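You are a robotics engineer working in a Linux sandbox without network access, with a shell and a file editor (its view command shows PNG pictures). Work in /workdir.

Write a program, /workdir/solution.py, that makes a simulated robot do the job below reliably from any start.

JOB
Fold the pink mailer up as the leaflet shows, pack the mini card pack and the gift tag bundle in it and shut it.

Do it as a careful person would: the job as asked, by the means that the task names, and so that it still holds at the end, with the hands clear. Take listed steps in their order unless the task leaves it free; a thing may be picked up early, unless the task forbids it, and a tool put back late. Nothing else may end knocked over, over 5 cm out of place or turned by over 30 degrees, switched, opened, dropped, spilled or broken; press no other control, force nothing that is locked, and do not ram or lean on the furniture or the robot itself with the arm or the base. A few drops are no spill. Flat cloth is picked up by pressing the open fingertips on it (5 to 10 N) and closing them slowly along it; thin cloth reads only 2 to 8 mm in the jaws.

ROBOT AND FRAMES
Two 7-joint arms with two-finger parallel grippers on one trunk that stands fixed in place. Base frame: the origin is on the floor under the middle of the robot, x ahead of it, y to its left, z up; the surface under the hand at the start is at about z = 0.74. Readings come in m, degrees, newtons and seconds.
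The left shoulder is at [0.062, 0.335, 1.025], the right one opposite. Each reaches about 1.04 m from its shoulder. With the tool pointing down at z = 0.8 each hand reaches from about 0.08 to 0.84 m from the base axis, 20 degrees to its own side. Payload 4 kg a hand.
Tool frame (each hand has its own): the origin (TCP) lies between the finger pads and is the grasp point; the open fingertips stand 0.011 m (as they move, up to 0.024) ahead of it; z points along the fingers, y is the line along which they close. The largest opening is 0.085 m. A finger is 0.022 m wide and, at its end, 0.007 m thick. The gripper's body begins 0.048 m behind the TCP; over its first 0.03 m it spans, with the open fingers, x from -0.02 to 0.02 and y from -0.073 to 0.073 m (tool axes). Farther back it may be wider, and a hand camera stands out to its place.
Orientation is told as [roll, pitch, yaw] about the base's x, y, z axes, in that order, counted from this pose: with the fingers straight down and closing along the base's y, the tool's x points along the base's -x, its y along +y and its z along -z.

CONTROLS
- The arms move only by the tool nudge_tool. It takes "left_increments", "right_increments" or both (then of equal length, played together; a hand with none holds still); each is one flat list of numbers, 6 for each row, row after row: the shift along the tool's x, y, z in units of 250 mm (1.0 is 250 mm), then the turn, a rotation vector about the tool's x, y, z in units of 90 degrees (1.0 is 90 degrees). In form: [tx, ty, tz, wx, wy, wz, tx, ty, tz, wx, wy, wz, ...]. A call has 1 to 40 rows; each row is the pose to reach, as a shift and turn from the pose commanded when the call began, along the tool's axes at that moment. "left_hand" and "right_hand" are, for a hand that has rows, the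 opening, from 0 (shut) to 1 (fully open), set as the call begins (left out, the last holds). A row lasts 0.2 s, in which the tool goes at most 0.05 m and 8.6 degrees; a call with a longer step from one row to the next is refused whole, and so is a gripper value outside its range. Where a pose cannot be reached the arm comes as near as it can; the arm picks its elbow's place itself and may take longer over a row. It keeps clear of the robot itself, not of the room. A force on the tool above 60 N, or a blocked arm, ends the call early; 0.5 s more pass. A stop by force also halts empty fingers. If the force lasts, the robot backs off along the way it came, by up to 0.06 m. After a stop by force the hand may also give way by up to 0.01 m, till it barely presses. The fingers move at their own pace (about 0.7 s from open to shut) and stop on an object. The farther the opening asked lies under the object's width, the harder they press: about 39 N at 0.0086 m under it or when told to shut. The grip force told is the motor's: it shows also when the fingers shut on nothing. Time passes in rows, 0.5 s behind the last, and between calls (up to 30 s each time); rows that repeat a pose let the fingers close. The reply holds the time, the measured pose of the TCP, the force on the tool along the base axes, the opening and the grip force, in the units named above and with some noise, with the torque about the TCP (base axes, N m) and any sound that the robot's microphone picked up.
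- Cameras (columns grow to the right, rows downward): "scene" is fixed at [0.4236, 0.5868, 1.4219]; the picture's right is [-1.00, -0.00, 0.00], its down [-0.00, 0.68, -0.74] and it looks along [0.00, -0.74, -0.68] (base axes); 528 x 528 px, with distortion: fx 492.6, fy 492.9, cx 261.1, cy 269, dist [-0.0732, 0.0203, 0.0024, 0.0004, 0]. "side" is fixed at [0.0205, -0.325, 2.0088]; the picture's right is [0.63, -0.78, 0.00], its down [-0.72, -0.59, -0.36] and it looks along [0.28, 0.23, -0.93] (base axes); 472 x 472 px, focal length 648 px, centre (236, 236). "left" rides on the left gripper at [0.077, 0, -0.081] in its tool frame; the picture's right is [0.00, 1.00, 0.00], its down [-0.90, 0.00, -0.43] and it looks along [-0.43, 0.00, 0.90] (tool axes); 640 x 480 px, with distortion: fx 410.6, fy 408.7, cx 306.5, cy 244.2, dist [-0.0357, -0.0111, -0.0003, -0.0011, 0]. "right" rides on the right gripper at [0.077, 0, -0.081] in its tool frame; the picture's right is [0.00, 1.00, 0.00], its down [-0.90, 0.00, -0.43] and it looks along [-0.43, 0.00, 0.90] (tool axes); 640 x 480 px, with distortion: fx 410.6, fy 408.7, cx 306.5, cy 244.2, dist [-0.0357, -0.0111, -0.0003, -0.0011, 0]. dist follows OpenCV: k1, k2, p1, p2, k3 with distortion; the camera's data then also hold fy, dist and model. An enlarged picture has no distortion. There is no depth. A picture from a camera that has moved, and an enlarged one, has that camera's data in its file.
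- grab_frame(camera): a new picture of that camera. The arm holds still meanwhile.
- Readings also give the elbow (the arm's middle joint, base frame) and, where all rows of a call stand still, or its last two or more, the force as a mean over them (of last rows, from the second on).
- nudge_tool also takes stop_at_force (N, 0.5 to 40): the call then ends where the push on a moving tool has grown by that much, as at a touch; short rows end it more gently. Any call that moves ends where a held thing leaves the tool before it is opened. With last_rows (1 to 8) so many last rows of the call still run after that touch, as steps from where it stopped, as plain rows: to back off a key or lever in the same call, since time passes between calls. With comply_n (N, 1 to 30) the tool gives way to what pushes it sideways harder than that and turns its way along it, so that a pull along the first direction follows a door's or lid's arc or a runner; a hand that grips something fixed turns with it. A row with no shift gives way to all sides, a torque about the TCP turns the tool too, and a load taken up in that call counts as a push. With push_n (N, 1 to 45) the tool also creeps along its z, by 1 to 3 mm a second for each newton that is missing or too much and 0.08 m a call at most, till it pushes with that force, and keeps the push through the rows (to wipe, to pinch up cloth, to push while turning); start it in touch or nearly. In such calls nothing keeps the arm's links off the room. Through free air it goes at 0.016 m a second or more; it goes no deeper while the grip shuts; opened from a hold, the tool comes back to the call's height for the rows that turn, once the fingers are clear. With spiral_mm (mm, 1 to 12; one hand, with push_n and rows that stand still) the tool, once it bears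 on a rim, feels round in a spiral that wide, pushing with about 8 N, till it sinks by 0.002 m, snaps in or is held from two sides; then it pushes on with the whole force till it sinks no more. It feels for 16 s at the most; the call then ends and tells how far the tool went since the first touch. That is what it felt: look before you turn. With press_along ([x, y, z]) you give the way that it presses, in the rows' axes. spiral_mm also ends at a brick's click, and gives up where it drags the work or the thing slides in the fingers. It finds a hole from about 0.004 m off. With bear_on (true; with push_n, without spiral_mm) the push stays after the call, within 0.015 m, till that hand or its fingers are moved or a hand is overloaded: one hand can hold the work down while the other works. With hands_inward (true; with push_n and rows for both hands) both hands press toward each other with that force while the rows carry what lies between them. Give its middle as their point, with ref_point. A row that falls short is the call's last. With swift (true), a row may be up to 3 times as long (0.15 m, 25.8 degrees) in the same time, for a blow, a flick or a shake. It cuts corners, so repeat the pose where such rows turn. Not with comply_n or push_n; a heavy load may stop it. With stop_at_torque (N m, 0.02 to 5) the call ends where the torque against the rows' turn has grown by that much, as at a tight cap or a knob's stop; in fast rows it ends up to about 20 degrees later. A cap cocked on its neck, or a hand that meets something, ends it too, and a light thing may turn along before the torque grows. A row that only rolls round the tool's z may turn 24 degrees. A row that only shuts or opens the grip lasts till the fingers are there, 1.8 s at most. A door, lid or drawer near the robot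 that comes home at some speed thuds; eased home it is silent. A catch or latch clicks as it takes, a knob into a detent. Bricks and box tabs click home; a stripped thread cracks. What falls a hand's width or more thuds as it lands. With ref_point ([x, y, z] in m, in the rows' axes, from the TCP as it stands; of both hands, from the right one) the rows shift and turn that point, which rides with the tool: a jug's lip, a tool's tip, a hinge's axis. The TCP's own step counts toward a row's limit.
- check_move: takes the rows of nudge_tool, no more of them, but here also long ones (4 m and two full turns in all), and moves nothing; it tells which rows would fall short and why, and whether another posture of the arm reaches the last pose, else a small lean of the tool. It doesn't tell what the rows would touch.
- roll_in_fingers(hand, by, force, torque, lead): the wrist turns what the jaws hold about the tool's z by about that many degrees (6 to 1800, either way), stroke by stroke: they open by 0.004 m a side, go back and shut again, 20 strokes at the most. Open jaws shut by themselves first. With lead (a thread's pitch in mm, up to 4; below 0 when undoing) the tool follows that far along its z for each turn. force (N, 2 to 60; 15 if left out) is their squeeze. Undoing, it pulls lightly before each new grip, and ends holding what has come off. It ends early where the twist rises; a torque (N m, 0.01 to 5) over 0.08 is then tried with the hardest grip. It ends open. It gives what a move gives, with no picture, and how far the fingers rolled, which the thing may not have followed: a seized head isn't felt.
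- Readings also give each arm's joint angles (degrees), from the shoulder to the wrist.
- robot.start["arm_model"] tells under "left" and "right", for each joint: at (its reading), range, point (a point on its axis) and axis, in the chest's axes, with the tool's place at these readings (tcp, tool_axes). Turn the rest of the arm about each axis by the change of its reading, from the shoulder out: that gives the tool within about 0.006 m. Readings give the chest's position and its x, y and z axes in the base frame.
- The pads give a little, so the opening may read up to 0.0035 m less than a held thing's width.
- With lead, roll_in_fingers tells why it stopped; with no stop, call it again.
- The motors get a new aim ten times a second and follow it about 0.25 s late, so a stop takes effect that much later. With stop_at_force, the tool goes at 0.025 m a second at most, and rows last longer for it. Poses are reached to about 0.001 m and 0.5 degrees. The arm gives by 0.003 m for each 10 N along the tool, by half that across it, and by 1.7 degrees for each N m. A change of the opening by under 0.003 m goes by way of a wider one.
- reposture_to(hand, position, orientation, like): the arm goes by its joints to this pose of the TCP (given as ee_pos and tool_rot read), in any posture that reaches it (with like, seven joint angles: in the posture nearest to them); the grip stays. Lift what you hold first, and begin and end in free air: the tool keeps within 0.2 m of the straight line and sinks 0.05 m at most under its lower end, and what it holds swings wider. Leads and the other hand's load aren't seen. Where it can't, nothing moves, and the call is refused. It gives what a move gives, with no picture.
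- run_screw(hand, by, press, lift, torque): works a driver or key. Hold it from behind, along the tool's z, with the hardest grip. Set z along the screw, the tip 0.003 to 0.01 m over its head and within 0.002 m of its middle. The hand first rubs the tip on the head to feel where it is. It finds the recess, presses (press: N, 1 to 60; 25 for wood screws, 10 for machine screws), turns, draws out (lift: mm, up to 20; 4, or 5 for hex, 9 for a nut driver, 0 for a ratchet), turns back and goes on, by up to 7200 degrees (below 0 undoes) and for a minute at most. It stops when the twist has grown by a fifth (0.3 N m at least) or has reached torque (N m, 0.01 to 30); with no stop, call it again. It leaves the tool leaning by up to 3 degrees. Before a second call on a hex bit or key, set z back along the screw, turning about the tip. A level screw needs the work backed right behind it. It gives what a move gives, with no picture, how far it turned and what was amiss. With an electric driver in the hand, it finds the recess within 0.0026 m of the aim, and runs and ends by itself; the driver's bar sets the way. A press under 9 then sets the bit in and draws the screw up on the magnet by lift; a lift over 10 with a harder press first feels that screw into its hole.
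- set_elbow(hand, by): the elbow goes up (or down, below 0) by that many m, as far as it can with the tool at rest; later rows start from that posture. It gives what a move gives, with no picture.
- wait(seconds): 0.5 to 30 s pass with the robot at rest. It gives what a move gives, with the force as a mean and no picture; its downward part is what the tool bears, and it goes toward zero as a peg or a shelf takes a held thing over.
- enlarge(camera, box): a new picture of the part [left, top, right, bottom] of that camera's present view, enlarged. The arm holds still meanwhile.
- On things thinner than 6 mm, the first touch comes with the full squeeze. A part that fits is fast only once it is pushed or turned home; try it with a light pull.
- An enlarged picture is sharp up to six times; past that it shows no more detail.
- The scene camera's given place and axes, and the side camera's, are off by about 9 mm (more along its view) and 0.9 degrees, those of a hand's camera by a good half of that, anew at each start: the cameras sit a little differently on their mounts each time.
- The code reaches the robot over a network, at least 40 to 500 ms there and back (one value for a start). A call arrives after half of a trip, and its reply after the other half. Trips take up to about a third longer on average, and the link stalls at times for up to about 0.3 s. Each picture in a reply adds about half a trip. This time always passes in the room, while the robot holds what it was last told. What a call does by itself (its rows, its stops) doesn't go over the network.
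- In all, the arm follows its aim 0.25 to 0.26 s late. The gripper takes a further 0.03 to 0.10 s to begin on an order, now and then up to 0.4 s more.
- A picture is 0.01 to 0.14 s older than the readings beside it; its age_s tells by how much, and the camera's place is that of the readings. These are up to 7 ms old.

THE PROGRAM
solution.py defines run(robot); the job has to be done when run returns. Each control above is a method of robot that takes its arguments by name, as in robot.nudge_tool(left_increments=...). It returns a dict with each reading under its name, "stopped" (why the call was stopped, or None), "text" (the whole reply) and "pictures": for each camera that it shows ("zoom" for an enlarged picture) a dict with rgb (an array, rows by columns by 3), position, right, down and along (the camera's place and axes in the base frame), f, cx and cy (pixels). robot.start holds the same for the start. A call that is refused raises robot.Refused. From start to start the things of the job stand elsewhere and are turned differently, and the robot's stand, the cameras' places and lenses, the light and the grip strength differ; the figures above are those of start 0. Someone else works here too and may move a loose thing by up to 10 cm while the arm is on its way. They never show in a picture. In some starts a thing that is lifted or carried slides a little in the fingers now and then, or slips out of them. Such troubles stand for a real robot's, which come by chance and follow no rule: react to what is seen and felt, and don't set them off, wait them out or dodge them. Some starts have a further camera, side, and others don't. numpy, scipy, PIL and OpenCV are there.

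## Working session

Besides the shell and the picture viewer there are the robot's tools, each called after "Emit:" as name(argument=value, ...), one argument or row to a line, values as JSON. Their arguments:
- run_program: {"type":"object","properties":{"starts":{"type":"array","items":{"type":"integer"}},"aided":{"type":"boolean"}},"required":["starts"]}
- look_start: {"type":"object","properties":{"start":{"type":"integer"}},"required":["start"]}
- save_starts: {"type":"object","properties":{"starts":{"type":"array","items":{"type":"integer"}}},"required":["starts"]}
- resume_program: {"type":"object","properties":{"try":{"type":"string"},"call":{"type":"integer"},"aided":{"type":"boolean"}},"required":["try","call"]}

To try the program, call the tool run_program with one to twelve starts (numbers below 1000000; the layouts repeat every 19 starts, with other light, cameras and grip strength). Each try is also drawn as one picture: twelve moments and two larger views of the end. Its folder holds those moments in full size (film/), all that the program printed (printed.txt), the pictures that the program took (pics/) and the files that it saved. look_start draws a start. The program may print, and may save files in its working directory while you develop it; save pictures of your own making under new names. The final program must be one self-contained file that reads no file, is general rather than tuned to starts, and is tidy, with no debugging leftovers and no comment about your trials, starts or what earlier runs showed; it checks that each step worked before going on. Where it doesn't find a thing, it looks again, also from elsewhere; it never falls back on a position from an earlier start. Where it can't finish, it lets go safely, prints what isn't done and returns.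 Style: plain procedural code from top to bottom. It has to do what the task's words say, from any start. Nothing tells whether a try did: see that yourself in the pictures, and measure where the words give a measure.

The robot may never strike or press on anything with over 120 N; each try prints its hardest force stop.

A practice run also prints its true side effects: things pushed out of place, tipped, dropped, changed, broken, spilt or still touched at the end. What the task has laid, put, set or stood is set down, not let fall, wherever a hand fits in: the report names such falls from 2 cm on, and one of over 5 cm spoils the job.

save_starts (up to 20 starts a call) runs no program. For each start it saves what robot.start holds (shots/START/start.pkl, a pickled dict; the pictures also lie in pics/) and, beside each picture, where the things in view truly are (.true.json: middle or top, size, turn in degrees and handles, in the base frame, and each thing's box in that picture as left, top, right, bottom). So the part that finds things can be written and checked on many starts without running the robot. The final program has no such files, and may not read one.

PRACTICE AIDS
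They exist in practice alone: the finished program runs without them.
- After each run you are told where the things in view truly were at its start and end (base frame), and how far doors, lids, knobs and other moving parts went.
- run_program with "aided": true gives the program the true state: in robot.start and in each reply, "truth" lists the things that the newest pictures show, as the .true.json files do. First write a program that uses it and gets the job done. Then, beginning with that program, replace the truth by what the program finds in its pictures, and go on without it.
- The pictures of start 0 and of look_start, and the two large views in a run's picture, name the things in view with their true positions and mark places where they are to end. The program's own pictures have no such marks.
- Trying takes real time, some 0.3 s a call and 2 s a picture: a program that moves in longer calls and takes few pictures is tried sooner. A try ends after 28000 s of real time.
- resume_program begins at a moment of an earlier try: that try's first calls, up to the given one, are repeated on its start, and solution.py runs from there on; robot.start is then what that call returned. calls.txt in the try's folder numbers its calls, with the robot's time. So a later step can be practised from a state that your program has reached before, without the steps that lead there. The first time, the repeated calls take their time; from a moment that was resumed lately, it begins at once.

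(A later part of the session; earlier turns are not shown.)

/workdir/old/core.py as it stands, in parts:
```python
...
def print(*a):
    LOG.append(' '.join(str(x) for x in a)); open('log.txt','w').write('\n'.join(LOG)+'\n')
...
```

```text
truly, at the start (base frame, m): pink mailer middle [0.426, -0.069, 0.741], turned -92.0 degrees; mini card pack middle [0.5, 0.256, 0.749], turned -29.0 degrees; pink mailer inside top [0.43, -0.069, 0.743], turned -92.0 degrees; gift tag bundle middle [0.458, -0.375, 0.749], turned 75.0 degrees; pink mailer left inner wall middle [0.431, 0.114, 0.741], turned to 0.0 degrees (shut 90.0, open 0.0); pink mailer left wall top middle [0.43, 0.082, 0.741], turned to 0.0 degrees (shut 90.0, open 0.0); pink mailer left back ear middle [0.511, 0.037, 0.741], turned to 0.0 degrees (shut 90.0, open 0.0); pink mailer left outer wall middle [0.429, 0.049, 0.741], turned to -0.0 degrees (shut 90.0, open 0.0); pink mailer left lid wing middle [0.595, 0.025, 0.741], turned to 0.0 degrees (shut 90.0, open 0.0); pink mailer left front ear middle [0.347, 0.042, 0.741], turned to -0.0 degrees (shut 90.0, open 0.0); pink mailer right inner wall middle [0.42, -0.252, 0.741], turned to 0.0 degrees (shut 90.0, open 0.0); pink mailer right wall top middle [0.421, -0.22, 0.741], turned to 0.0 degrees (shut 90.0, open 0.0); pink mailer back wall middle [0.509, -0.071, 0.741], turned to -0.0 degrees (shut 90.0, open 0.0); pink mailer right outer wall middle [0.422, -0.187, 0.741], turned to -0.0 degrees (shut 90.0, open 0.0); pink mailer right back ear middle [0.504, -0.18, 0.741], turned to 0.0 degrees (shut 90.0, open 0.0); pink mailer lid middle [0.591, -0.074, 0.741], turned to -0.0 degrees (shut 90.0, open 0.0)
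truly, at the end (base frame, m): pink mailer middle [0.463, 0.005, 0.741], turned -89.0 degrees; mini card pack middle [0.466, 0.041, 0.752], turned -178.0 degrees; pink mailer inside top [0.467, 0.005, 0.743], turned -89.0 degrees; gift tag bundle middle [0.467, -0.035, 0.752], turned -179.0 degrees; pink mailer left wall top middle [0.461, 0.091, 0.8], turned to 91.8 degrees (shut 90.0, open 0.0); pink mailer right wall top middle [0.464, -0.08, 0.8], turned to 93.1 degrees (shut 90.0, open 0.0); pink mailer left outer wall middle [0.461, 0.094, 0.771], turned to 89.5 degrees (shut 90.0, open 0.0); pink mailer left front ear middle [0.429, 0.09, 0.771], turned to 89.4 degrees (shut 90.0, open 0.0); pink mailer left lid wing middle [0.462, 0.083, 0.777], turned to 89.1 degrees (shut 90.0, open 0.0); pink mailer left inner wall middle [0.461, 0.087, 0.771], turned to 87.5 degrees (shut 90.0, open 0.0); pink mailer right front ear middle [0.432, -0.08, 0.771], turned to 89.4 degrees (shut 90.0, open 0.0); pink mailer right outer wall middle [0.464, -0.083, 0.771], turned to 89.5 degrees (shut 90.0, open 0.0); pink mailer right lid wing middle [0.465, -0.072, 0.777], turned to 89.2 degrees (shut 90.0, open 0.0); pink mailer left back ear middle [0.491, 0.091, 0.769], turned to 89.5 degrees (shut 90.0, open 0.0); pink mailer right inner wall middle [0.464, -0.076, 0.771], turned to 86.2 degrees (shut 90.0, open 0.0); pink mailer right back ear middle [0.494, -0.079, 0.769], turned to 89.5 degrees (shut 90.0, open 0.0)
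truly, parts that move: pink mailer left inner wall turns from 90 (shut) to 0 (open) degrees: 0 at the start, 0 to 109.7 on the way, 87.5 at the end; pink mailer left wall top turns from 90 (shut) to 0 (open) degrees: 0 at the start, -0.8 to 93.9 on the way, 91.8 at the end; pink mailer left back ear turns from 90 (shut) to 0 (open) degrees: 0 at the start, -34.1 to 171.1 on the way, 89.5 at the end; pink mailer left outer wall turns from 90 (shut) to 0 (open) degrees: -0 at the start, -0.1 to 90.5 on the way, 89.5 at the end; pink mailer left lid wing turns from 90 (shut) to 0 (open) degrees: 0 at the start, 0 to 156.3 on the way, 89.1 at the end; pink mailer left front ear turns from 90 (shut) to 0 (open) degrees: -0 at the start, -52.8 to 172 on the way, 89.4 at the end; pink mailer right inner wall turns from 90 (shut) to 0 (open) degrees: 0 at the start, 0 to 110.6 on the way, 86.2 at the end; pink mailer right wall top turns from 90 (shut) to 0 (open) degrees: 0 at the start, -0.2 to 101 on the way, 93.1 at the end
The mailer is folded, packed and shut.

start 309: the program ran to its end; ended at 748 s after 387 calls; force stops 0; side effects: none; picture: runs/082_start309/film.png
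truly, at the start (base frame, m): pink mailer middle [0.475, -0.041, 0.741], turned -86.0 degrees; mini card pack middle [0.557, 0.264, 0.749], turned -24.0 degrees; pink mailer inside top [0.479, -0.041, 0.743], turned -86.0 degrees; gift tag bundle middle [0.515, -0.371, 0.749], turned 172.0 degrees; pink mailer left inner wall middle [0.462, 0.141, 0.741], turned to 0.0 degrees (shut 90.0, open 0.0); pink mailer left wall top middle [0.464, 0.109, 0.741], turned to 0.0 degrees (shut 90.0, open 0.0); pink mailer left back ear middle [0.549, 0.073, 0.741], turned to 0.0 degrees (shut 90.0, open 0.0); pink mailer left outer wall middle [0.466, 0.076, 0.741], turned to -0.0 degrees (shut 90.0, open 0.0); pink mailer left lid wing middle [0.633, 0.069, 0.741], turned to 0.0 degrees (shut 90.0, open 0.0); pink mailer left front ear middle [0.385, 0.061, 0.741], turned to -0.0 degrees (shut 90.0, open 0.0); pink mailer right inner wall middle [0.489, -0.224, 0.741], turned to 0.0 degrees (shut 90.0, open 0.0); pink mailer right wall top middle [0.487, -0.192, 0.741], turned to 0.0 degrees (shut 90.0, open 0.0); pink mailer right outer wall middle [0.484, -0.159, 0.741], turned to -0.0 degrees (shut 90.0, open 0.0); pink mailer right front ear middle [0.402, -0.156, 0.741], turned to -0.0 degrees (shut 90.0, open 0.0); pink mailer back wall middle [0.559, -0.035, 0.741], turned to -0.0 degrees (shut 90.0, open 0.0); pink mailer right back ear middle [0.565, -0.144, 0.741], turned to 0.0 degrees (shut 90.0, open 0.0)
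truly, at the end (base frame, m): pink mailer middle [0.469, -0.001, 0.741], turned -88.0 degrees; mini card pack middle [0.469, 0.033, 0.752], turned -178.0 degrees; pink mailer inside top [0.473, -0.001, 0.743], turned -88.0 degrees; gift tag bundle middle [0.474, -0.039, 0.752], turned 3.0 degrees; pink mailer right wall top middle [0.471, -0.087, 0.8], turned to 93.3 degrees (shut 90.0, open 0.0); pink mailer left wall top middle [0.466, 0.084, 0.8], turned to 92.5 degrees (shut 90.0, open 0.0); pink mailer right front ear middle [0.44, -0.087, 0.771], turned to 89.5 degrees (shut 90.0, open 0.0); pink mailer right outer wall middle [0.471, -0.09, 0.771], turned to 89.5 degrees (shut 90.0, open 0.0); pink mailer left outer wall middle [0.466, 0.087, 0.771], turned to 89.5 degrees (shut 90.0, open 0.0); pink mailer left front ear middle [0.435, 0.083, 0.771], turned to 89.4 degrees (shut 90.0, open 0.0); pink mailer right lid wing middle [0.472, -0.077, 0.777], turned to 93.0 degrees (shut 90.0, open 0.0); pink mailer left lid wing middle [0.467, 0.074, 0.777], turned to 93.8 degrees (shut 90.0, open 0.0); pink mailer right inner wall middle [0.471, -0.083, 0.771], turned to 85.9 degrees (shut 90.0, open 0.0); pink mailer left inner wall middle [0.466, 0.08, 0.771], turned to 86.8 degrees (shut 90.0, open 0.0); pink mailer left back ear middle [0.496, 0.085, 0.769], turned to 89.5 degrees (shut 90.0, open 0.0); pink mailer right back ear middle [0.501, -0.086, 0.769], turned to 89.5 degrees (shut 90.0, open 0.0)
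truly, parts that move: pink mailer left inner wall turns from 90 (shut) to 0 (open) degrees: 0 at the start, 0 to 110.4 on the way, 86.8 at the end; pink mailer left wall top turns from 90 (shut) to 0 (open) degrees: 0 at the start, -0.8 to 95.7 on the way, 92.5 at the end; pink mailer left back ear turns from 90 (shut) to 0 (open) degrees: 0 at the start, -39.6 to 172 on the way, 89.5 at the end; pink mailer left outer wall turns from 90 (shut) to 0 (open) degrees: -0 at the start, -0.1 to 90.5 on the way, 89.5 at the end; pink mailer left lid wing turns from 90 (shut) to 0 (open) degrees: 0 at the start, 0 to 164 on the way, 93.8 at the end; pink mailer left front ear turns from 90 (shut) to 0 (open) degrees: -0 at the start, -54.5 to 171.5 on the way, 89.4 at the end; pink mailer right inner wall turns from 90 (shut) to 0 (open) degrees: 0 at the start, 0 to 111 on the way, 85.9 at the end; pink mailer right wall top turns from 90 (shut) to 0 (open) degrees: 0 at the start, -0.2 to 97.6 on the way, 93.3 at the end
The mailer is folded, packed and shut.

start 310: the program ran to its end; ended at 530 s after 257 calls; force stops 0; side effects: none; picture: runs/082_start310/film.png
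truly, at the start (base frame, m): pink mailer middle [0.567, 0.046, 0.741], turned 148.0 degrees; mini card pack middle [0.531, 0.316, 0.749], turned -36.0 degrees; pink mailer inside top [0.565, 0.042, 0.743], turned 148.0 degrees; gift tag bundle middle [0.65, -0.243, 0.749], turned -145.0 degrees; pink mailer left lid wing middle [0.561, -0.147, 0.741], turned to 0.0 degrees (shut 90.0, open 0.0); pink mailer tuck flap middle [0.437, -0.16, 0.741], turned to -0.0 degrees (shut 90.0, open 0.0); pink mailer lid middle [0.478, -0.094, 0.741], turned to -0.0 degrees (shut 90.0, open 0.0); pink mailer left back ear middle [0.615, -0.082, 0.741], turned to 0.0 degrees (shut 90.0, open 0.0); pink mailer right front ear middle [0.519, 0.173, 0.741], turned to -0.0 degrees (shut 90.0, open 0.0); pink mailer back wall middle [0.522, -0.025, 0.741], turned to -0.0 degrees (shut 90.0, open 0.0); pink mailer right inner wall middle [0.413, 0.144, 0.741], turned to 0.0 degrees (shut 90.0, open 0.0); pink mailer right wall top middle [0.44, 0.126, 0.741], turned to 0.0 degrees (shut 90.0, open 0.0); pink mailer right lid wing middle [0.395, -0.042, 0.741], turned to 0.0 degrees (shut 90.0, open 0.0); pink mailer right outer wall middle [0.468, 0.109, 0.741], turned to -0.0 degrees (shut 90.0, open 0.0); pink mailer front wall middle [0.612, 0.116, 0.741], turned to 0.0 degrees (shut 90.0, open 0.0); pink mailer left outer wall middle [0.667, -0.018, 0.741], turned to -0.0 degrees (shut 90.0, open 0.0)
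truly, at the end (base frame, m): pink mailer middle [0.465, 0.016, 0.741], turned -91.0 degrees; mini card pack middle [0.525, 0.393, 0.749], turned -35.0 degrees; pink mailer inside top [0.469, 0.016, 0.743], turned -91.0 degrees; gift tag bundle middle [0.638, -0.389, 0.749], turned -145.0 degrees; pink mailer left lid wing middle [0.534, 0.114, 0.853], turned to 1.2 degrees (shut 90.0, open 0.0); pink mailer right lid wing middle [0.532, -0.083, 0.853], turned to 1.1 degrees (shut 90.0, open 0.0); pink mailer tuck flap middle [0.543, 0.015, 0.93], turned to 0.0 degrees (shut 90.0, open 0.0); pink mailer left wall top middle [0.466, 0.101, 0.802], turned to 69.7 degrees (shut 90.0, open 0.0); pink mailer left front ear middle [0.435, 0.102, 0.771], turned to 89.5 degrees (shut 90.0, open 0.0); pink mailer left outer wall middle [0.466, 0.105, 0.771], turned to 89.8 degrees (shut 90.0, open 0.0); pink mailer left inner wall middle [0.466, 0.097, 0.774], turned to 108.5 degrees (shut 90.0, open 0.0); pink mailer lid middle [0.533, 0.015, 0.852], turned to 0.4 degrees (shut 90.0, open 0.0); pink mailer left back ear middle [0.5, 0.101, 0.772], turned to 89.5 degrees (shut 90.0, open 0.0); pink mailer right inner wall middle [0.462, -0.167, 0.742], turned to 0.0 degrees (shut 90.0, open 0.0); pink mailer right front ear middle [0.432, -0.069, 0.771], turned to 87.5 degrees (shut 90.0, open 0.0); pink mailer right wall top middle [0.463, -0.135, 0.742], turned to 0.2 degrees (shut 90.0, open 0.0)
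truly, parts that move: pink mailer left lid wing turns from 90 (shut) to 0 (open) degrees: 0 at the start, 0 to 1.9 on the way, 1.2 at the end; pink mailer tuck flap turns from 90 (shut) to 0 (open) degrees: -0 at the start, -0 to 0.1 on the way, 0 at the end; pink mailer lid turns from 90 (shut) to 0 (open) degrees: -0 at the start, -0 to 8.1 on the way, 0.4 at the end; pink mailer left back ear turns from 90 (shut) to 0 (open) degrees: 0 at the start, -36.6 to 171.1 on the way, 89.5 at the end; pink mailer right front ear turns from 90 (shut) to 0 (open) degrees: -0 at the start, -52.3 to 171.9 on the way, 87.5 at the end; pink mailer back wall turns from 90 (shut) to 0 (open) degrees: -0 at the start, -0.1 to 150.5 on the way, 82.5 at the end; pink mailer right inner wall turns from 90 (shut) to 0 (open) degrees: 0 at the start, 0 to 0 on the way, 0 at the end; pink mailer right wall top turns from 90 (shut) to 0 (open) degrees: 0 at the start, 0 to 0.2 on the way, 0.2 at the end
Stopped: the left side did not latch. Not done: fold the side walls, pack the items, shut the lid.

start 311: the program ran to its end; ended at 539 s after 270 calls; force stops 0; side effects: none; picture: runs/082_start311/film.png
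truly, at the start (base frame, m): pink mailer middle [0.454, -0.117, 0.741], turned 3.0 degrees; mini card pack middle [0.352, 0.236, 0.749], turned -10.0 degrees; pink mailer inside top [0.453, -0.113, 0.743], turned 3.0 degrees; gift tag bundle middle [0.465, -0.33, 0.749], turned 97.0 degrees; pink mailer right front ear middle [0.566, -0.193, 0.741], turned to -0.0 degrees (shut 90.0, open 0.0); pink mailer front wall middle [0.458, -0.2, 0.741], turned to 0.0 degrees (shut 90.0, open 0.0); pink mailer tuck flap middle [0.441, 0.127, 0.741], turned to -0.0 degrees (shut 90.0, open 0.0); pink mailer lid middle [0.445, 0.049, 0.741], turned to -0.0 degrees (shut 90.0, open 0.0); pink mailer right lid wing middle [0.543, 0.054, 0.741], turned to 0.0 degrees (shut 90.0, open 0.0); pink mailer left lid wing middle [0.346, 0.044, 0.741], turned to 0.0 degrees (shut 90.0, open 0.0); pink mailer left front ear middle [0.349, -0.204, 0.741], turned to -0.0 degrees (shut 90.0, open 0.0); pink mailer back wall middle [0.449, -0.033, 0.741], turned to -0.0 degrees (shut 90.0, open 0.0); pink mailer right outer wall middle [0.571, -0.11, 0.741], turned to -0.0 degrees (shut 90.0, open 0.0); pink mailer right wall top middle [0.604, -0.109, 0.741], turned to 0.0 degrees (shut 90.0, open 0.0); pink mailer right back ear middle [0.558, -0.029, 0.741], turned to 0.0 degrees (shut 90.0, open 0.0); pink mailer left back ear middle [0.341, -0.04, 0.741], turned to 0.0 degrees (shut 90.0, open 0.0)
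truly, at the end (base frame, m): pink mailer middle [0.469, -0.001, 0.741], turned -90.0 degrees; mini card pack middle [0.342, 0.387, 0.749], turned -10.0 degrees; pink mailer inside top [0.473, -0.001, 0.743], turned -90.0 degrees; gift tag bundle middle [0.468, -0.396, 0.749], turned 97.0 degrees; pink mailer right lid wing middle [0.536, -0.099, 0.853], turned to 1.1 degrees (shut 90.0, open 0.0); pink mailer left lid wing middle [0.535, 0.098, 0.853], turned to 1.2 degrees (shut 90.0, open 0.0); pink mailer tuck flap middle [0.545, -0.001, 0.93], turned to 0.3 degrees (shut 90.0, open 0.0); pink mailer left wall top middle [0.468, 0.084, 0.802], turned to 69.7 degrees (shut 90.0, open 0.0); pink mailer right front ear middle [0.437, -0.087, 0.771], turned to 87.3 degrees (shut 90.0, open 0.0); pink mailer right inner wall middle [0.469, -0.184, 0.742], turned to 0.1 degrees (shut 90.0, open 0.0); pink mailer left front ear middle [0.436, 0.084, 0.771], turned to 89.5 degrees (shut 90.0, open 0.0); pink mailer left outer wall middle [0.468, 0.087, 0.771], turned to 89.8 degrees (shut 90.0, open 0.0); pink mailer left inner wall middle [0.468, 0.08, 0.774], turned to 108.6 degrees (shut 90.0, open 0.0); pink mailer lid middle [0.536, -0.001, 0.852], turned to 0.6 degrees (shut 90.0, open 0.0); pink mailer right wall top middle [0.469, -0.152, 0.742], turned to -0.1 degrees (shut 90.0, open 0.0); pink mailer right back ear middle [0.503, -0.087, 0.772], turned to 87.8 degrees (shut 90.0, open 0.0)
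truly, parts that move: pink mailer right front ear turns from 90 (shut) to 0 (open) degrees: -0 at the start, -50.2 to 172 on the way, 87.3 at the end; pink mailer front wall turns from 90 (shut) to 0 (open) degrees: 0 at the start, 0 to 152.4 on the way, 87 at the end; pink mailer tuck flap turns from 90 (shut) to 0 (open) degrees: -0 at the start, -0 to 0.4 on the way, 0.3 at the end; pink mailer lid turns from 90 (shut) to 0 (open) degrees: -0 at the start, -0 to 7.8 on the way, 0.6 at the end; pink mailer right lid wing turns from 90 (shut) to 0 (open) degrees: 0 at the start, 0 to 14.7 on the way, 1.1 at the end; pink mailer left lid wing turns from 90 (shut) to 0 (open) degrees: 0 at the start, 0 to 1.9 on the way, 1.2 at the end; pink mailer left front ear turns from 90 (shut) to 0 (open) degrees: -0 at the start, -50.2 to 172 on the way, 89.5 at the end; pink mailer back wall turns from 90 (shut) to 0 (open) degrees: -0 at the start, -0.2 to 150.2 on the way, 82.8 at the end
Stopped: the left side did not latch. Not done: fold the side walls, pack the items, shut the lid.
```

```bash
cd /workdir; for r in 310 311 309; do echo $r; python3 - <<E
L=[l.split() for l in open('runs/082_start$r/calls.txt')]
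L=[l for l in L if l[0].isdigit()]
t=[float(l[1]) for l in L]
s=[f"{l[0]}{l[3][0]}:{b-a:.1f}" for l,a,b in zip(L[1:],t,t[1:])]
print(' '.join(s[-105:] if $r!=309 else s[175:235]))
E
done; ls runs/082_start310/pics | grep png | tr '\n' ' '; echo;  ls runs/082_start311/pics | grep png | tr '\n' ' '
```

```text
310
153g:0.2 154n:4.0 155n:1.3 156n:1.3 157n:1.0 158n:1.5 159n:1.6 160g:0.1 161n:3.3 162n:3.0 163n:3.3 164n:3.0 165n:2.9 166n:2.2 167n:1.5 168n:2.2 169n:1.3 170g:0.2 171n:2.3 172n:1.1 173n:1.7 174n:1.1 175n:1.1 176n:1.5 177n:1.5 178n:1.0 179n:1.7 180n:1.7 181g:0.1 182n:2.3 183n:3.1 184n:1.4 185n:4.7 186n:1.6 187n:1.4 188n:1.3 189n:1.4 190n:3.3 191n:3.2 192n:1.3 193n:3.5 194n:1.5 195w:8.6 196n:3.2 197n:1.3 198n:1.7 199n:1.3 200n:2.5 201n:1.1 202n:1.1 203n:1.2 204n:0.9 205n:3.2 206n:3.3 207n:1.3 208n:3.5 209n:1.4 210w:8.7 211n:3.3 212n:1.2 213n:1.7 214n:0.9 215n:2.6 216n:1.1 217n:1.0 218n:1.3 219n:1.4 220n:3.3 221n:3.2 222n:1.5 223n:0.9 224n:3.4 225n:1.5 226w:8.7 227n:3.2 228n:1.1 229n:1.7 230n:0.9 231n:3.2 232n:1.8 233n:1.1 234n:2.0 235n:0.9 236n:3.3 237n:3.2 238n:1.3 239n:4.2 240n:1.5 241w:8.6 242n:3.4 243n:1.1 244n:1.6 245n:0.9 246n:2.5 247n:1.0 248n:1.1 249n:1.3 250n:1.4 251n:3.2 252n:3.3 253n:1.2 254n:1.3 255n:2.6 256r:2.2 257r:6.1
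311
166n:1.5 167g:0.1 168n:3.8 169n:1.3 170n:1.2 171n:1.0 172n:1.2 173n:1.6 174g:0.1 175n:3.7 176n:3.7 177n:3.3 178n:3.1 179n:2.9 180n:2.3 181n:1.4 182n:2.0 183n:1.2 184g:0.2 185n:2.4 186n:1.0 187n:1.9 188n:1.0 189n:1.0 190n:1.5 191n:1.4 192n:1.0 193n:1.6 194n:1.7 195g:0.1 196n:2.3 197n:3.0 198n:0.8 199n:4.6 200n:1.6 201n:1.4 202n:1.2 203n:1.4 204n:3.2 205n:3.2 206n:1.2 207n:3.5 208n:1.4 209w:8.6 210n:3.3 211n:1.0 212n:1.8 213n:1.3 214n:2.4 215n:1.8 216n:1.0 217n:1.2 218n:1.4 219n:3.2 220n:3.2 221n:1.2 222n:3.5 223n:1.4 224w:8.6 225n:3.2 226n:1.1 227n:1.6 228n:1.3 229n:3.2 230n:1.8 231n:1.8 232n:1.2 233n:0.9 234n:3.2 235n:3.2 236n:1.3 237n:3.5 238n:1.5 239w:8.7 240n:3.2 241n:1.0 242n:1.7 243n:1.3 244n:2.4 245n:1.2 246n:1.1 247n:1.2 248n:1.3 249n:3.3 250n:3.2 251n:1.2 252n:3.4 253n:1.5 254w:8.6 255n:3.2 256n:1.0 257n:1.7 258n:1.3 259n:2.5 260n:1.7 261n:1.9 262n:1.2 263n:0.9 264n:3.2 265n:3.2 266n:1.3 267n:1.0 268n:1.8 269r:2.3 270r:6.2
309
177n:1.5 178w:8.6 179n:3.3 180n:1.2 181n:1.7 182n:0.9 183n:2.4 184n:1.1 185n:1.1 186n:1.2 187n:1.4 188n:3.3 189n:1.2 190n:1.6 191n:1.2 192n:2.7 193n:1.7 194r:2.9 195r:3.5 196n:1.8 197g:0.2 198g:0.2 199n:4.0 200n:1.3 201n:1.2 202n:1.1 203g:0.1 204n:2.2 205n:0.9 206n:1.6 207n:1.1 208n:1.0 209n:1.5 210n:1.5 211n:1.0 212n:1.8 213n:1.6 214g:0.2 215n:2.1 216n:3.2 217n:1.3 218n:4.7 219n:1.1 220n:1.0 221n:1.3 222n:1.4 223n:3.2 224n:3.3 225n:1.3 226n:3.4 227n:1.5 228w:8.6 229n:3.3 230n:1.0 231n:1.7 232n:1.4 233n:2.4 234n:1.9 235n:1.8 236n:1.2
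000_left.png 000_right.png 000_scene.png 000_side.png 004_left.png 005_right.png 008_left.png 009_right.png 012_left.png 025_right.png 048_left.png 049_right.png 057_left.png 058_right.png 066_left.png 067_right.png 075_left.png 076_right.png 085_left.png 087_left.png 089_left.png 092_left.png 094_left.png 098_right.png 100_right.png 102_right.png 105_right.png 107_right.png 111_left.png 112_right.png 127_left.png 128_right.png 148_left.png 165_left.png 166_right.png 179_right.png 187_right.png 194_left.png 206_left.png 217_left.png 
000_left.png 000_right.png 000_scene.png 000_side.png 005_left.png 006_right.png 008_left.png 009_right.png 012_left.png 024_right.png 046_left.png 047_right.png 055_left.png 056_right.png 064_left.png 065_right.png 073_left.png 074_right.png 083_left.png 085_left.png 087_left.png 090_left.png 092_left.png 096_right.png 098_right.png 100_right.png 103_right.png 105_right.png 109_left.png 110_right.png 125_left.png 126_right.png 146_left.png 163_left.png 164_right.png 171_left.png 172_right.png 178_left.png 179_right.png 192_right.png 200_right.png 208_left.png 219_left.png 231_left.png 
```

View /workdir/runs/082_start310/film.png

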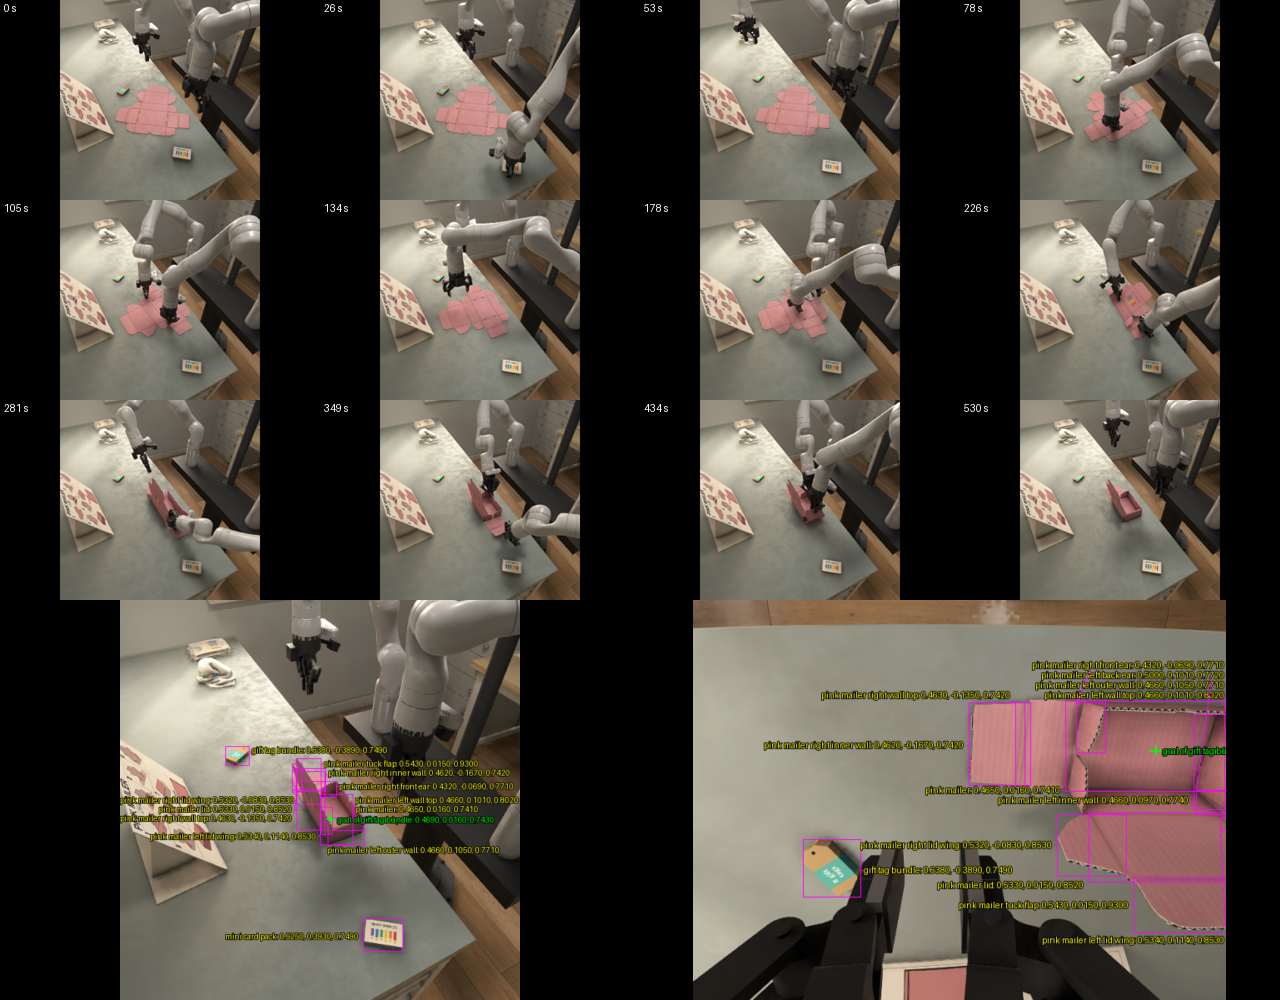

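```bash
cd /workdir && ls && wc -l [a-d]_*.py && cat c_ops.py
```

```text
__pycache__
a_motion.py
b_vision.py
c_find.py
c_ops.py
chk.py
d_job.py
dev.py
dry.py
e.py
e_full.py
geo.py
lg
mk
mkfinal
mkr
mount.pkl
off.py
old
pics
rec.py
rs.pkl
runs
shots
solution.py
start0
t10.py
t11.py
t12.py
t13.py
t14.py
t15.py
t16.py
t17.py
t18.py
t19.py
t2.py
t20.py
t21.py
t22.py
t3.py
t5.py
t6.py
t7.py
t8.py
t9.py
tr.py
v
zs
  211 a_motion.py
  294 b_vision.py
  251 c_find.py
  319 c_ops.py
  310 d_job.py
 1385 total


# ---------------------------------------------------------------- folding

def hold_down(hand, pose, newtons):
    """Press the card on the table with the shut fingers, from just above."""
    move({hand: [shifted(pose, 0, 0, 3)]}, step=20)
    move({hand: [aim(hand)]}, rest=7, press=-W, push_n=newtons, comply_n=2)


def let_up(hand, height=25):
    move({hand: [shifted(where(hand), 0, 0, height)]}, step=15)


def pry(hand, edge, inward, twist, touch, radius, newtons, angles):
    """Bend a flat panel up: press a fingertip's side against its edge and lift it by friction."""
    lean = 6 * inward[:2]
    start = at(edge - 0.7 * W, twist, *lean, *touch)
    move({hand: [shifted(start, *(5 * W - 5 * inward))]}, step=25)
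    move({hand: [shifted(start, *(-5 * inward)), shifted(start, *(inward * newtons / 2.4))]}, step=3)
    move({hand: [aim(hand)]}, rest=1, press=inward, push_n=newtons)
    for last in angles:
        first = np.degrees(np.arcsin((where(hand)[2] - start[2] - 0.2 * max(0, force(hand)[2])) / radius))
        here = aim(hand)
        arc = [radius * (inward * (cos(first) - cos(a)) + W * (sin(a) - sin(first)))
               for a in np.linspace(first, last, 3)[1:]]
        middle = (first + last) / 2
        move({hand: [shifted(here, *point) for point in arc]}, step=8,
             press=inward * cos(middle) - W * sin(middle), push_n=newtons)


def crease(hand, direction, newtons):
    """Keep a fold pressed long enough for the card to take it."""
    move({hand: [aim(hand)]}, rest=9, press=direction, push_n=newtons)
    call("wait", seconds=8)


def behind(u, radius, angle, twist, out, back):
    """Fingertips on the outer face of the back wall or lid, with the wall at this angle."""
    return at((u, 54 + radius * cos(angle) + 1.4 * sin(angle), 1.4 + radius * sin(angle) - 1.4 * cos(angle)),
              twist, out, back, x=-11)


def before(u, radius, angle, back):
    """Fingertips on the outer face of the front wall, with the wall at this angle."""
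    return at((u, -54 - radius * cos(angle) - 1.4 * sin(angle), 1.4 + radius * sin(angle) - 1.4 * cos(angle)),
              0, 0, back, x=-11)


def start_front_wall():
    on_base = at((-25, 35, 6.3), 0, 24, 10)
    move({"left": [shifted(on_base, 0, 0, 30)], "right": [at((28, -120, 25), 0, 0, 6, x=-11)]},
         gaps={"left": 0, "right": 0})
    hold_down("left", on_base, 34)
    pry("right", np.array([28, -113, 0.0]), V, 0, (-11, 0), 59, 12, (10, 21, 33))
    move({"right": [shifted(aim("right"), 0, -24, -6)]}, step=10)
    let_up("left", 35)
    S["folds"]["front"] = 14


def raise_back_wall():
    on_wall, on_base = at((10, -96, 6.3), 0, 15), at((45, -22, 6.3), 0, 25)
    move({"right": [at((200, 40, 100), 135), at((160, 178, 50), 270, 40, x=-11)],
          "left": [shifted(on_wall, 60, 0, 80), shifted(on_wall, 0, 0, 30)]}, gaps={"left": 0, "right": 0})
    move({"left": [shifted(on_wall, 0, 0, 14)]})
    move({"left": [shifted(on_wall, 0, 0, -5)]}, step=5)
    move({"right": [at((140, 178, 19), 270, 45, x=-11), at((116, 178, 20), 270, 45, x=-11)]}, step=15)
    move({"right": [at((98, 172, 52), 270, 58, x=-11)]}, step=15)
    move({"right": [at((70, 162, 75), 258, 70, 8, x=-11)]}, step=15)
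    move({"left": [shifted(on_wall, 0, 0, 28), shifted(on_base, 0, 0, 28)]}, step=20)
    hold_down("left", on_base, 25)
    path = [behind(70, 125, 50, 228, 72, 24), behind(68, 120, 70, 200, 60, 24), behind(65, 115, 90, 180, 50, 15)]
    for pose in path:
        move({"right": [pose]}, step=20)
    move({"right": [behind(68, 120, 70, 190, 55, 18), behind(72, 125, 47, 200, 68, 25)]}, step=20)
    let_up("left")
    move({"left": [shifted(on_base, 110, -10, 70)]})
    S["folds"].update(back=47, lid=0)


def overfold_back_wall():
    on_side = at((180, -10, 6.3), 0, 20)
    move({"left": [shifted(on_side, 0, 0, 25)]}, gaps={"left": 0})
    hold_down("left", on_side, 34)
    if aim("right")[3] < 150:
        move({"right": [at((240, 20, 160), 90, 15), at((200, 150, 100), 180, 45, 10), behind(65, 110, 55, 180, 55, 20)]},
             gaps={"right": 0})
    move({"right": [behind(68, 120, 70, 190, 55, 18), behind(65, 110, 92, 180, 48, 15),
                    behind(60, 75, 115, 180, 35, 5), behind(50, 54, 128, 180, 25, 0), behind(50, 52, 139, 180, 25, 0)]}, step=20)
    crease("right", -sin(18) * V - cos(18) * W, 21)
    move({"right": [behind(50, 54, 132, 180, 25, 0), behind(55, 60, 115, 180, 30, 8), behind(62, 90, 95, 180, 42, 14), behind(65, 110, 72, 180, 50, 18)]}, step=20)
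    let_up("left")
    move({"right": [at((200, 110, 110), 180, 40, 10), at((240, 20, 160), 90, 15)]})
    S["folds"].update({"back": 87, "left back ear": -16, "right back ear": -16})


def raise_front_wall():
    on_base = at((60, 22, 8.5), 0, 52, -4)
    move({"left": [shifted(on_base, 110, -25, 60), shifted(on_base, 60, -15, 25), shifted(on_base, 0, 0, 12)],
          "right": [at((120, -110, 80), 0), at((35, -125, 25), 0, 0, -20, x=-11)]}, gaps={"left": 0, "right": 0})
    hold_down("left", on_base, 25)
    move({"right": [at((35, -123, 8.3), 0, 0, -20, x=-11), at((35, -108, 8.3), 0, 0, -20, x=-11)]}, step=8)
    move({"right": [before(35, 52, a, -20) for a in (20, 35, 50, 65, 80, 95, 110, 125, 138)]}, step=15)
    crease("right", sin(18) * V - cos(18) * W, 20)
    move({"right": [before(35, 52, a, -20) for a in (135, 120, 100, 80, 60)]}, step=20)
    move({"right": [at((80, -110, 70), 0, 0, -14), at((160, -60, 130), 5, 10)]})
    S["folds"].update({"front": 88, "left front ear": -25, "right front ear": -25})


def on_ear(end, angle, out, back, height=15):
    """Fingertips on the outer face of the front (end -1) or back (end 1) ear, with the ear at this angle."""
    reach = 1.4 + 11 * abs(cos(angle)) + 5 * abs(sin(angle))
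    return np.array([85 + 32 * cos(angle) + reach * sin(angle), end * (57 - 32 * sin(angle) + reach * cos(angle)),
                     height, 0, out, back])


def fold_ears(hand):
    front = [on_ear(-1, *row) for row in ((-45, 0, -14), (0, 0, -14), (30, 10, -11), (60, 25, -5), (90, 35, 0),
                                          (125, 38, 2), (150, 40, 4), (172, 40, 5))]
    back = [on_ear(1, *row, 19) for row in ((-45, 58, 18), (0, 58, 18), (30, 58, 10), (60, 58, 0), (90, 58, -8),
                                            (125, 58, -14), (155, 57, -19), (180, 57, -20))]
    move({hand: [shifted(front[0], 45, 0, 90), shifted(front[0], 0, -10, 50), front[0]]}, gaps={hand: 0})
    move({hand: front[1:]}, step=20)
    move({hand: [front[6], front[5], front[4], shifted(front[4], 35, 10, 5), shifted(back[3], 55, 0, 10),
                 shifted(back[0], 55, 0, 10), back[0]]}, step=35)
    move({hand: back[1:]}, step=20)
    move({hand: [back[6], back[5], back[4], shifted(back[4], 45, -10, 10), (180, 0, 80, 0, 35, 0)]}, step=30)
    S["folds"].update({hand + " front ear": 88, hand + " back ear": 88})


def grip_front_wall(hand):
    grip = np.array([40, -55.8, 36, 90, 25, -3.0])
    move({hand: [np.array([140, -30, 105, 30, 25, -5]), shifted(grip, 25, 0, 55)]}, gaps={hand: 44})
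    move({hand: [grip]}, step=25)
    move({}, gaps={hand: 0}, rest=2)


def leave_front_wall(hand):
    move({}, gaps={hand: 30})
    move({hand: [shifted(aim(hand), 25, 0, 55), np.array([170, -40, 105, 30, 20, -5])]})


def straighten_back_wall():
    move({"left": [(185, 30, 90, 0, 50, 10), (170, 108, 105, 0, 52, 24), (105, 108, 110, 0, 52, 24)]}, gaps={"left": 0})
    move({"left": [np.array([105, 58, 110, 0, 52, 24])]}, step=15)
    move({"left": [np.array([110, 85, 110, 0, 52, 24]), np.array([180, 80, 105, 0, 45, 15]), np.array([215, 30, 120, 5, 20, 5])]})
    S["folds"]["back"] = 87


def raise_side(hand):
    move({hand: [at((225, 0, 60), 0, 0, y=7), at((222, 0, 25), 0, -6, y=7)]}, gaps={hand: 0})
    pry(hand, np.array([211.3, 0, 0.0]), -U, 0, (0, 7), 61, 8, (12, 28, 44, 58))
    move({hand: [shifted(aim(hand), 20, 0, -8), at((228, 0, 45), 0, 5, y=7)]}, step=15)
    S["folds"][hand + " inner"] = 21


def under_side(angle, radius, out, gap):
    """The back of the inner finger under the side panels, which are raised to this angle."""
    return at((88.3 + radius * cos(angle) + 3 * sin(angle), 0, 1.4 + radius * sin(angle)), 0, out, -angle / 11, y=gap / 2 + 7)


def roll_side(hand):
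    """Raise the side wall over the ears and roll its inner panel down into the box."""
    move({hand: [at((228, 0, 90), 0, 20, y=7), at((226, 0, 30), 0, 25, y=7)]}, gaps={hand: 0})
    move({hand: [at((222, 0, 11), 0, 30, y=7), at((200, 0, 12), 0, 35, y=7), under_side(15, 90, 35, 0), under_side(30, 90, 35, 0),
                 under_side(45, 90, 35, 0), under_side(60, 86, 30, 0)]}, step=20)
    move({hand: [under_side(62, 86, 28, 44)]}, gaps={hand: 44})
    spiral = [at((u, 0, w), 0, out, -8, y=22) for u, w, out in
              ((87, 83, 18), (76, 81, 18), (67, 76, 18), (60, 66, 18), (56, 55, 15), (55, 42, 10), (58, 29, 5), (63, 20, 0))]
    move({hand: [under_side(75, 84, 22, 44)] + spiral}, step=10)


def crease_strip(hand):
    """Press on the top of a side wall that has sprung open, so that its top strip takes the fold."""
    path = [(88.3 + radius * cos(54), 0, 1.4 + radius * sin(54), 90, 36, -8) for radius in (100, 72, 49)]
    move({hand: [(150, 0, 130, 45, 25, 0)] + path[:2]}, gaps={hand: 0})
    move({hand: path[2:]}, step=6)
    call("wait", seconds=8)
    move({hand: [path[0], (165, 0, 125, 0, 35, -8)]})


def on_side(angle, radius, out, gap):
    """The outer finger's pad on the side wall, which is raised to this angle."""
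    return at((88.3 + radius * cos(angle) + 1.4 * sin(angle), 0, 1.4 + radius * sin(angle) - 1.4 * cos(angle)),
              0, out, -8, y=-gap / 2)


def roll_side_again(hand):
    """Raise a sprung side wall with the outer finger and roll its inner panel down with the other."""
    move({hand: [on_side(32, 75, 40, 60)]}, gaps={hand: 60})
    move({hand: [on_side(*row, 60) for row in ((40, 50, 45), (60, 45, 50), (75, 45, 55), (90, 45, 55))]}, step=15)
    move({hand: [on_side(90, 43, 55, 40)]}, gaps={hand: 40})
    move({hand: [on_side(*row, 40) for row in ((90, 34, 52), (90, 27, 40), (90, 21, 25), (89, 18, 10))]
          + [(85, 0, 20, 0, 0, -8)]}, step=10)


def latch_side(hand):
    """Squeeze the double wall and press it down; tell whether both its tabs have clicked into the floor."""
    top = np.array([84, 0, 70, 0, 0, -8.0])
    move({}, gaps={hand: 0}, rest=1)
    move({}, gaps={hand: 26})
    move({hand: [shifted(top, 0, 0, 3)]}, step=25)
    move({hand: [top]}, gaps={hand: 0})
    for newtons in (24, 40):
        if S["clicks"] < 2:
            move({hand: [aim(hand)]}, rest=12, press=-W, push_n=newtons, comply_n=2)
    let_up(hand, 20)
    return S["clicks"] >= 2


def lid_plane(height):
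    """How far back the upright lid stands at this height."""
    back, lid = S["folds"]["back"], S["folds"]["lid"]
    return 54 + 59 * cos(back) + (height - 60) * cos(back + lid)


def grip_lid(hand):
    grip = np.array([59, lid_plane(96), 96, 90, 85, 0.0])
    move({hand: [np.array([190, 0, 120, 45, 40, 0]), shifted(grip, 90, 0, 8)]}, gaps={hand: 60})
    move({hand: [grip]}, step=30)
    move({}, gaps={hand: 0}, rest=2)


def leave_lid(hand):
    move({}, gaps={hand: 40})
    move({hand: [shifted(aim(hand), 100, 0, 10), (190, 0, 120, 45, 40, 0)]})


def on_tuck(plane, angle, x):
    """Fingertips on the outer face of the tuck flap of the upright lid, with the flap at this angle."""
    return at((0, plane - 37 * sin(angle) + 1.4 * cos(angle), 164.9 + 37 * cos(angle) + 1.4 * sin(angle)), 0, x=x)


def fold_tuck(hand):
    """Crease the tuck flap, but only so far that it still springs out a little."""
    path = [on_tuck(aim(OTHER[hand])[1], angle, x) for angle, x in ((0, 11), (30, 11), (60, 11), (90, 0), (108, -11))]
    move({hand: [np.array([120, -10, 200, 0, 0, 0]), shifted(path[0], 50, -30, 40), shifted(path[0], 0, 18, 35),
                 shifted(path[0], 0, 18)]}, gaps={hand: 0})
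    move({hand: path}, step=15)
    move({hand: [path[-2], shifted(path[-3], 0, 5, 20)]}, step=20)
    move({hand: [(170, 0, 215, 0, 20, 0)]})
    S["folds"]["tuck"] = 53


def on_wing(angle, out, back):
    """Fingertips on the outer face of a wing of the upright lid, with the wing at this angle."""
    reach = 1.4 + 11 * abs(cos(angle)) + 2 * abs(sin(angle))
    return np.array([77 + 34 * cos(angle) + reach * sin(angle), lid_plane(120) - 34 * sin(angle) + reach * cos(angle),
                     120, 0, out, back])


def fold_wing(hand):
    path = [on_wing(*row) for row in ((-30, 72, 10), (0, 72, 10), (30, 72, 5), (60, 72, 0), (90, 72, -5), (125, 72, -12),
                                      (150, 72, -18), (170, 72, -18))]
    move({hand: [np.array([175, 0, 150, 0, 50, 0]), shifted(path[0], 60, 10), path[0]]}, gaps={hand: 0})
    move({hand: path[1:]}, step=15)
    call("wait", seconds=3)
    move({hand: [path[6], path[5], path[4], shifted(path[4], 50, -10), (190, 10, 160, 5, 45, 5)]}, step=25)
    S["folds"][hand + " wing"] = 92


def hold_side_wall(hand):
    top = at((84, 0, 61.8), 90, 78, 0, x=-11)
    move({hand: [(190, 0, 120, 45, 40, 0), shifted(top, 60, 0, 25), shifted(top, 0, 0, 12)]}, gaps={hand: 0})
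    hold_down(hand, top, 36)


def bears_down(hand):
    return force(hand)[2] > 10


def leave_side_wall(hand):
    let_up(hand, 15)
    move({hand: [shifted(aim(hand), 70, 0, 15), (190, 0, 130, 45, 40, 0)]})


def astride(lid, tuck, radius):
    """The near finger of the open hand on the tuck flap; the far one is then behind the lid."""
    both, back = lid + tuck, np.interp(lid, (10, 20, 30, 66), (24, 26, 25, -11))
    return at((-10, 54 - 104.5 * sin(lid) - radius * sin(both) + 1.4 * cos(both),
               60.4 + 104.5 * cos(lid) + radius * cos(both) + 1.4 * sin(both)), 90, 0, back, y=-30)


def lead_lid(hand):
    """Lead the lid down till its tuck flap is behind the front wall; tell whether it went without binding."""
    _, v, w = panels(np.zeros(4), S["folds"])["tuck"][0]
    first = min(np.degrees(np.arctan2(54 - v, w - 60.4)), 56)
    start = [astride(first, tuck, 36) for tuck in np.arange(min(S["folds"]["tuck"], 60), 85, 25)]
    path = [astride(lid, np.interp(lid, (0, 10, 20, 45), (85, 100, 105, 108)), 32)
            for lid in (first, 10, 20, 30, 45, 60, 66) if lid >= first]
    move({hand: [np.array([150, -10, 215, 30, 30, 0]), shifted(start[0], 50, -10, 32, 0, 0, -12), shifted(start[0], 0, 0, 14)]},
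         gaps={hand: 59})
    if move({hand: start + path}, step=12) and width(hand) < 65:
        move({hand: [at((-10, -47, 66.5), 90, 0, -4, y=-30)]}, step=5)
        return True
    move({}, gaps={hand: 85})
    let_up(hand, 110)
    move({hand: [(170, -10, 215, 30, 30, 0)]})
    return False


def close_lid(hand):
    """Let go of the tuck flap and push the lid down with the far finger."""
    if not bears_down(OTHER[hand]):
        move({OTHER[hand]: [aim(OTHER[hand])]}, rest=7, press=-W, push_n=36, comply_n=2)
    move({hand: [at((-10, -10, 70.5), 90, 0, -4, y=33), at((-10, -30, 68), 90, 0, -4, y=33)]}, gaps={hand: 66}, step=10)
    S["folds"].update(lid=90, tuck=90)


def press_lid(hand):
    """Push the lid home; tell whether it sank below the rim of the box."""
    if aim(hand)[2] > 90:
        move({hand: [(100, -30, 150, 60, 15, 0), at((-10, -36, 95), 90, 0, -4, y=33)]}, gaps={hand: 66})
    move({hand: [at((-10, -36, 63), 90, 0, -4, y=33)]}, step=10)
    move({hand: [aim(hand)]}, rest=8, press=-W, push_n=10)
    depth = where(hand)[2]
    let_up(hand, 70)
    move({hand: [(190, 0, 160, 20, 30, 0)]})
    return depth < 57
```

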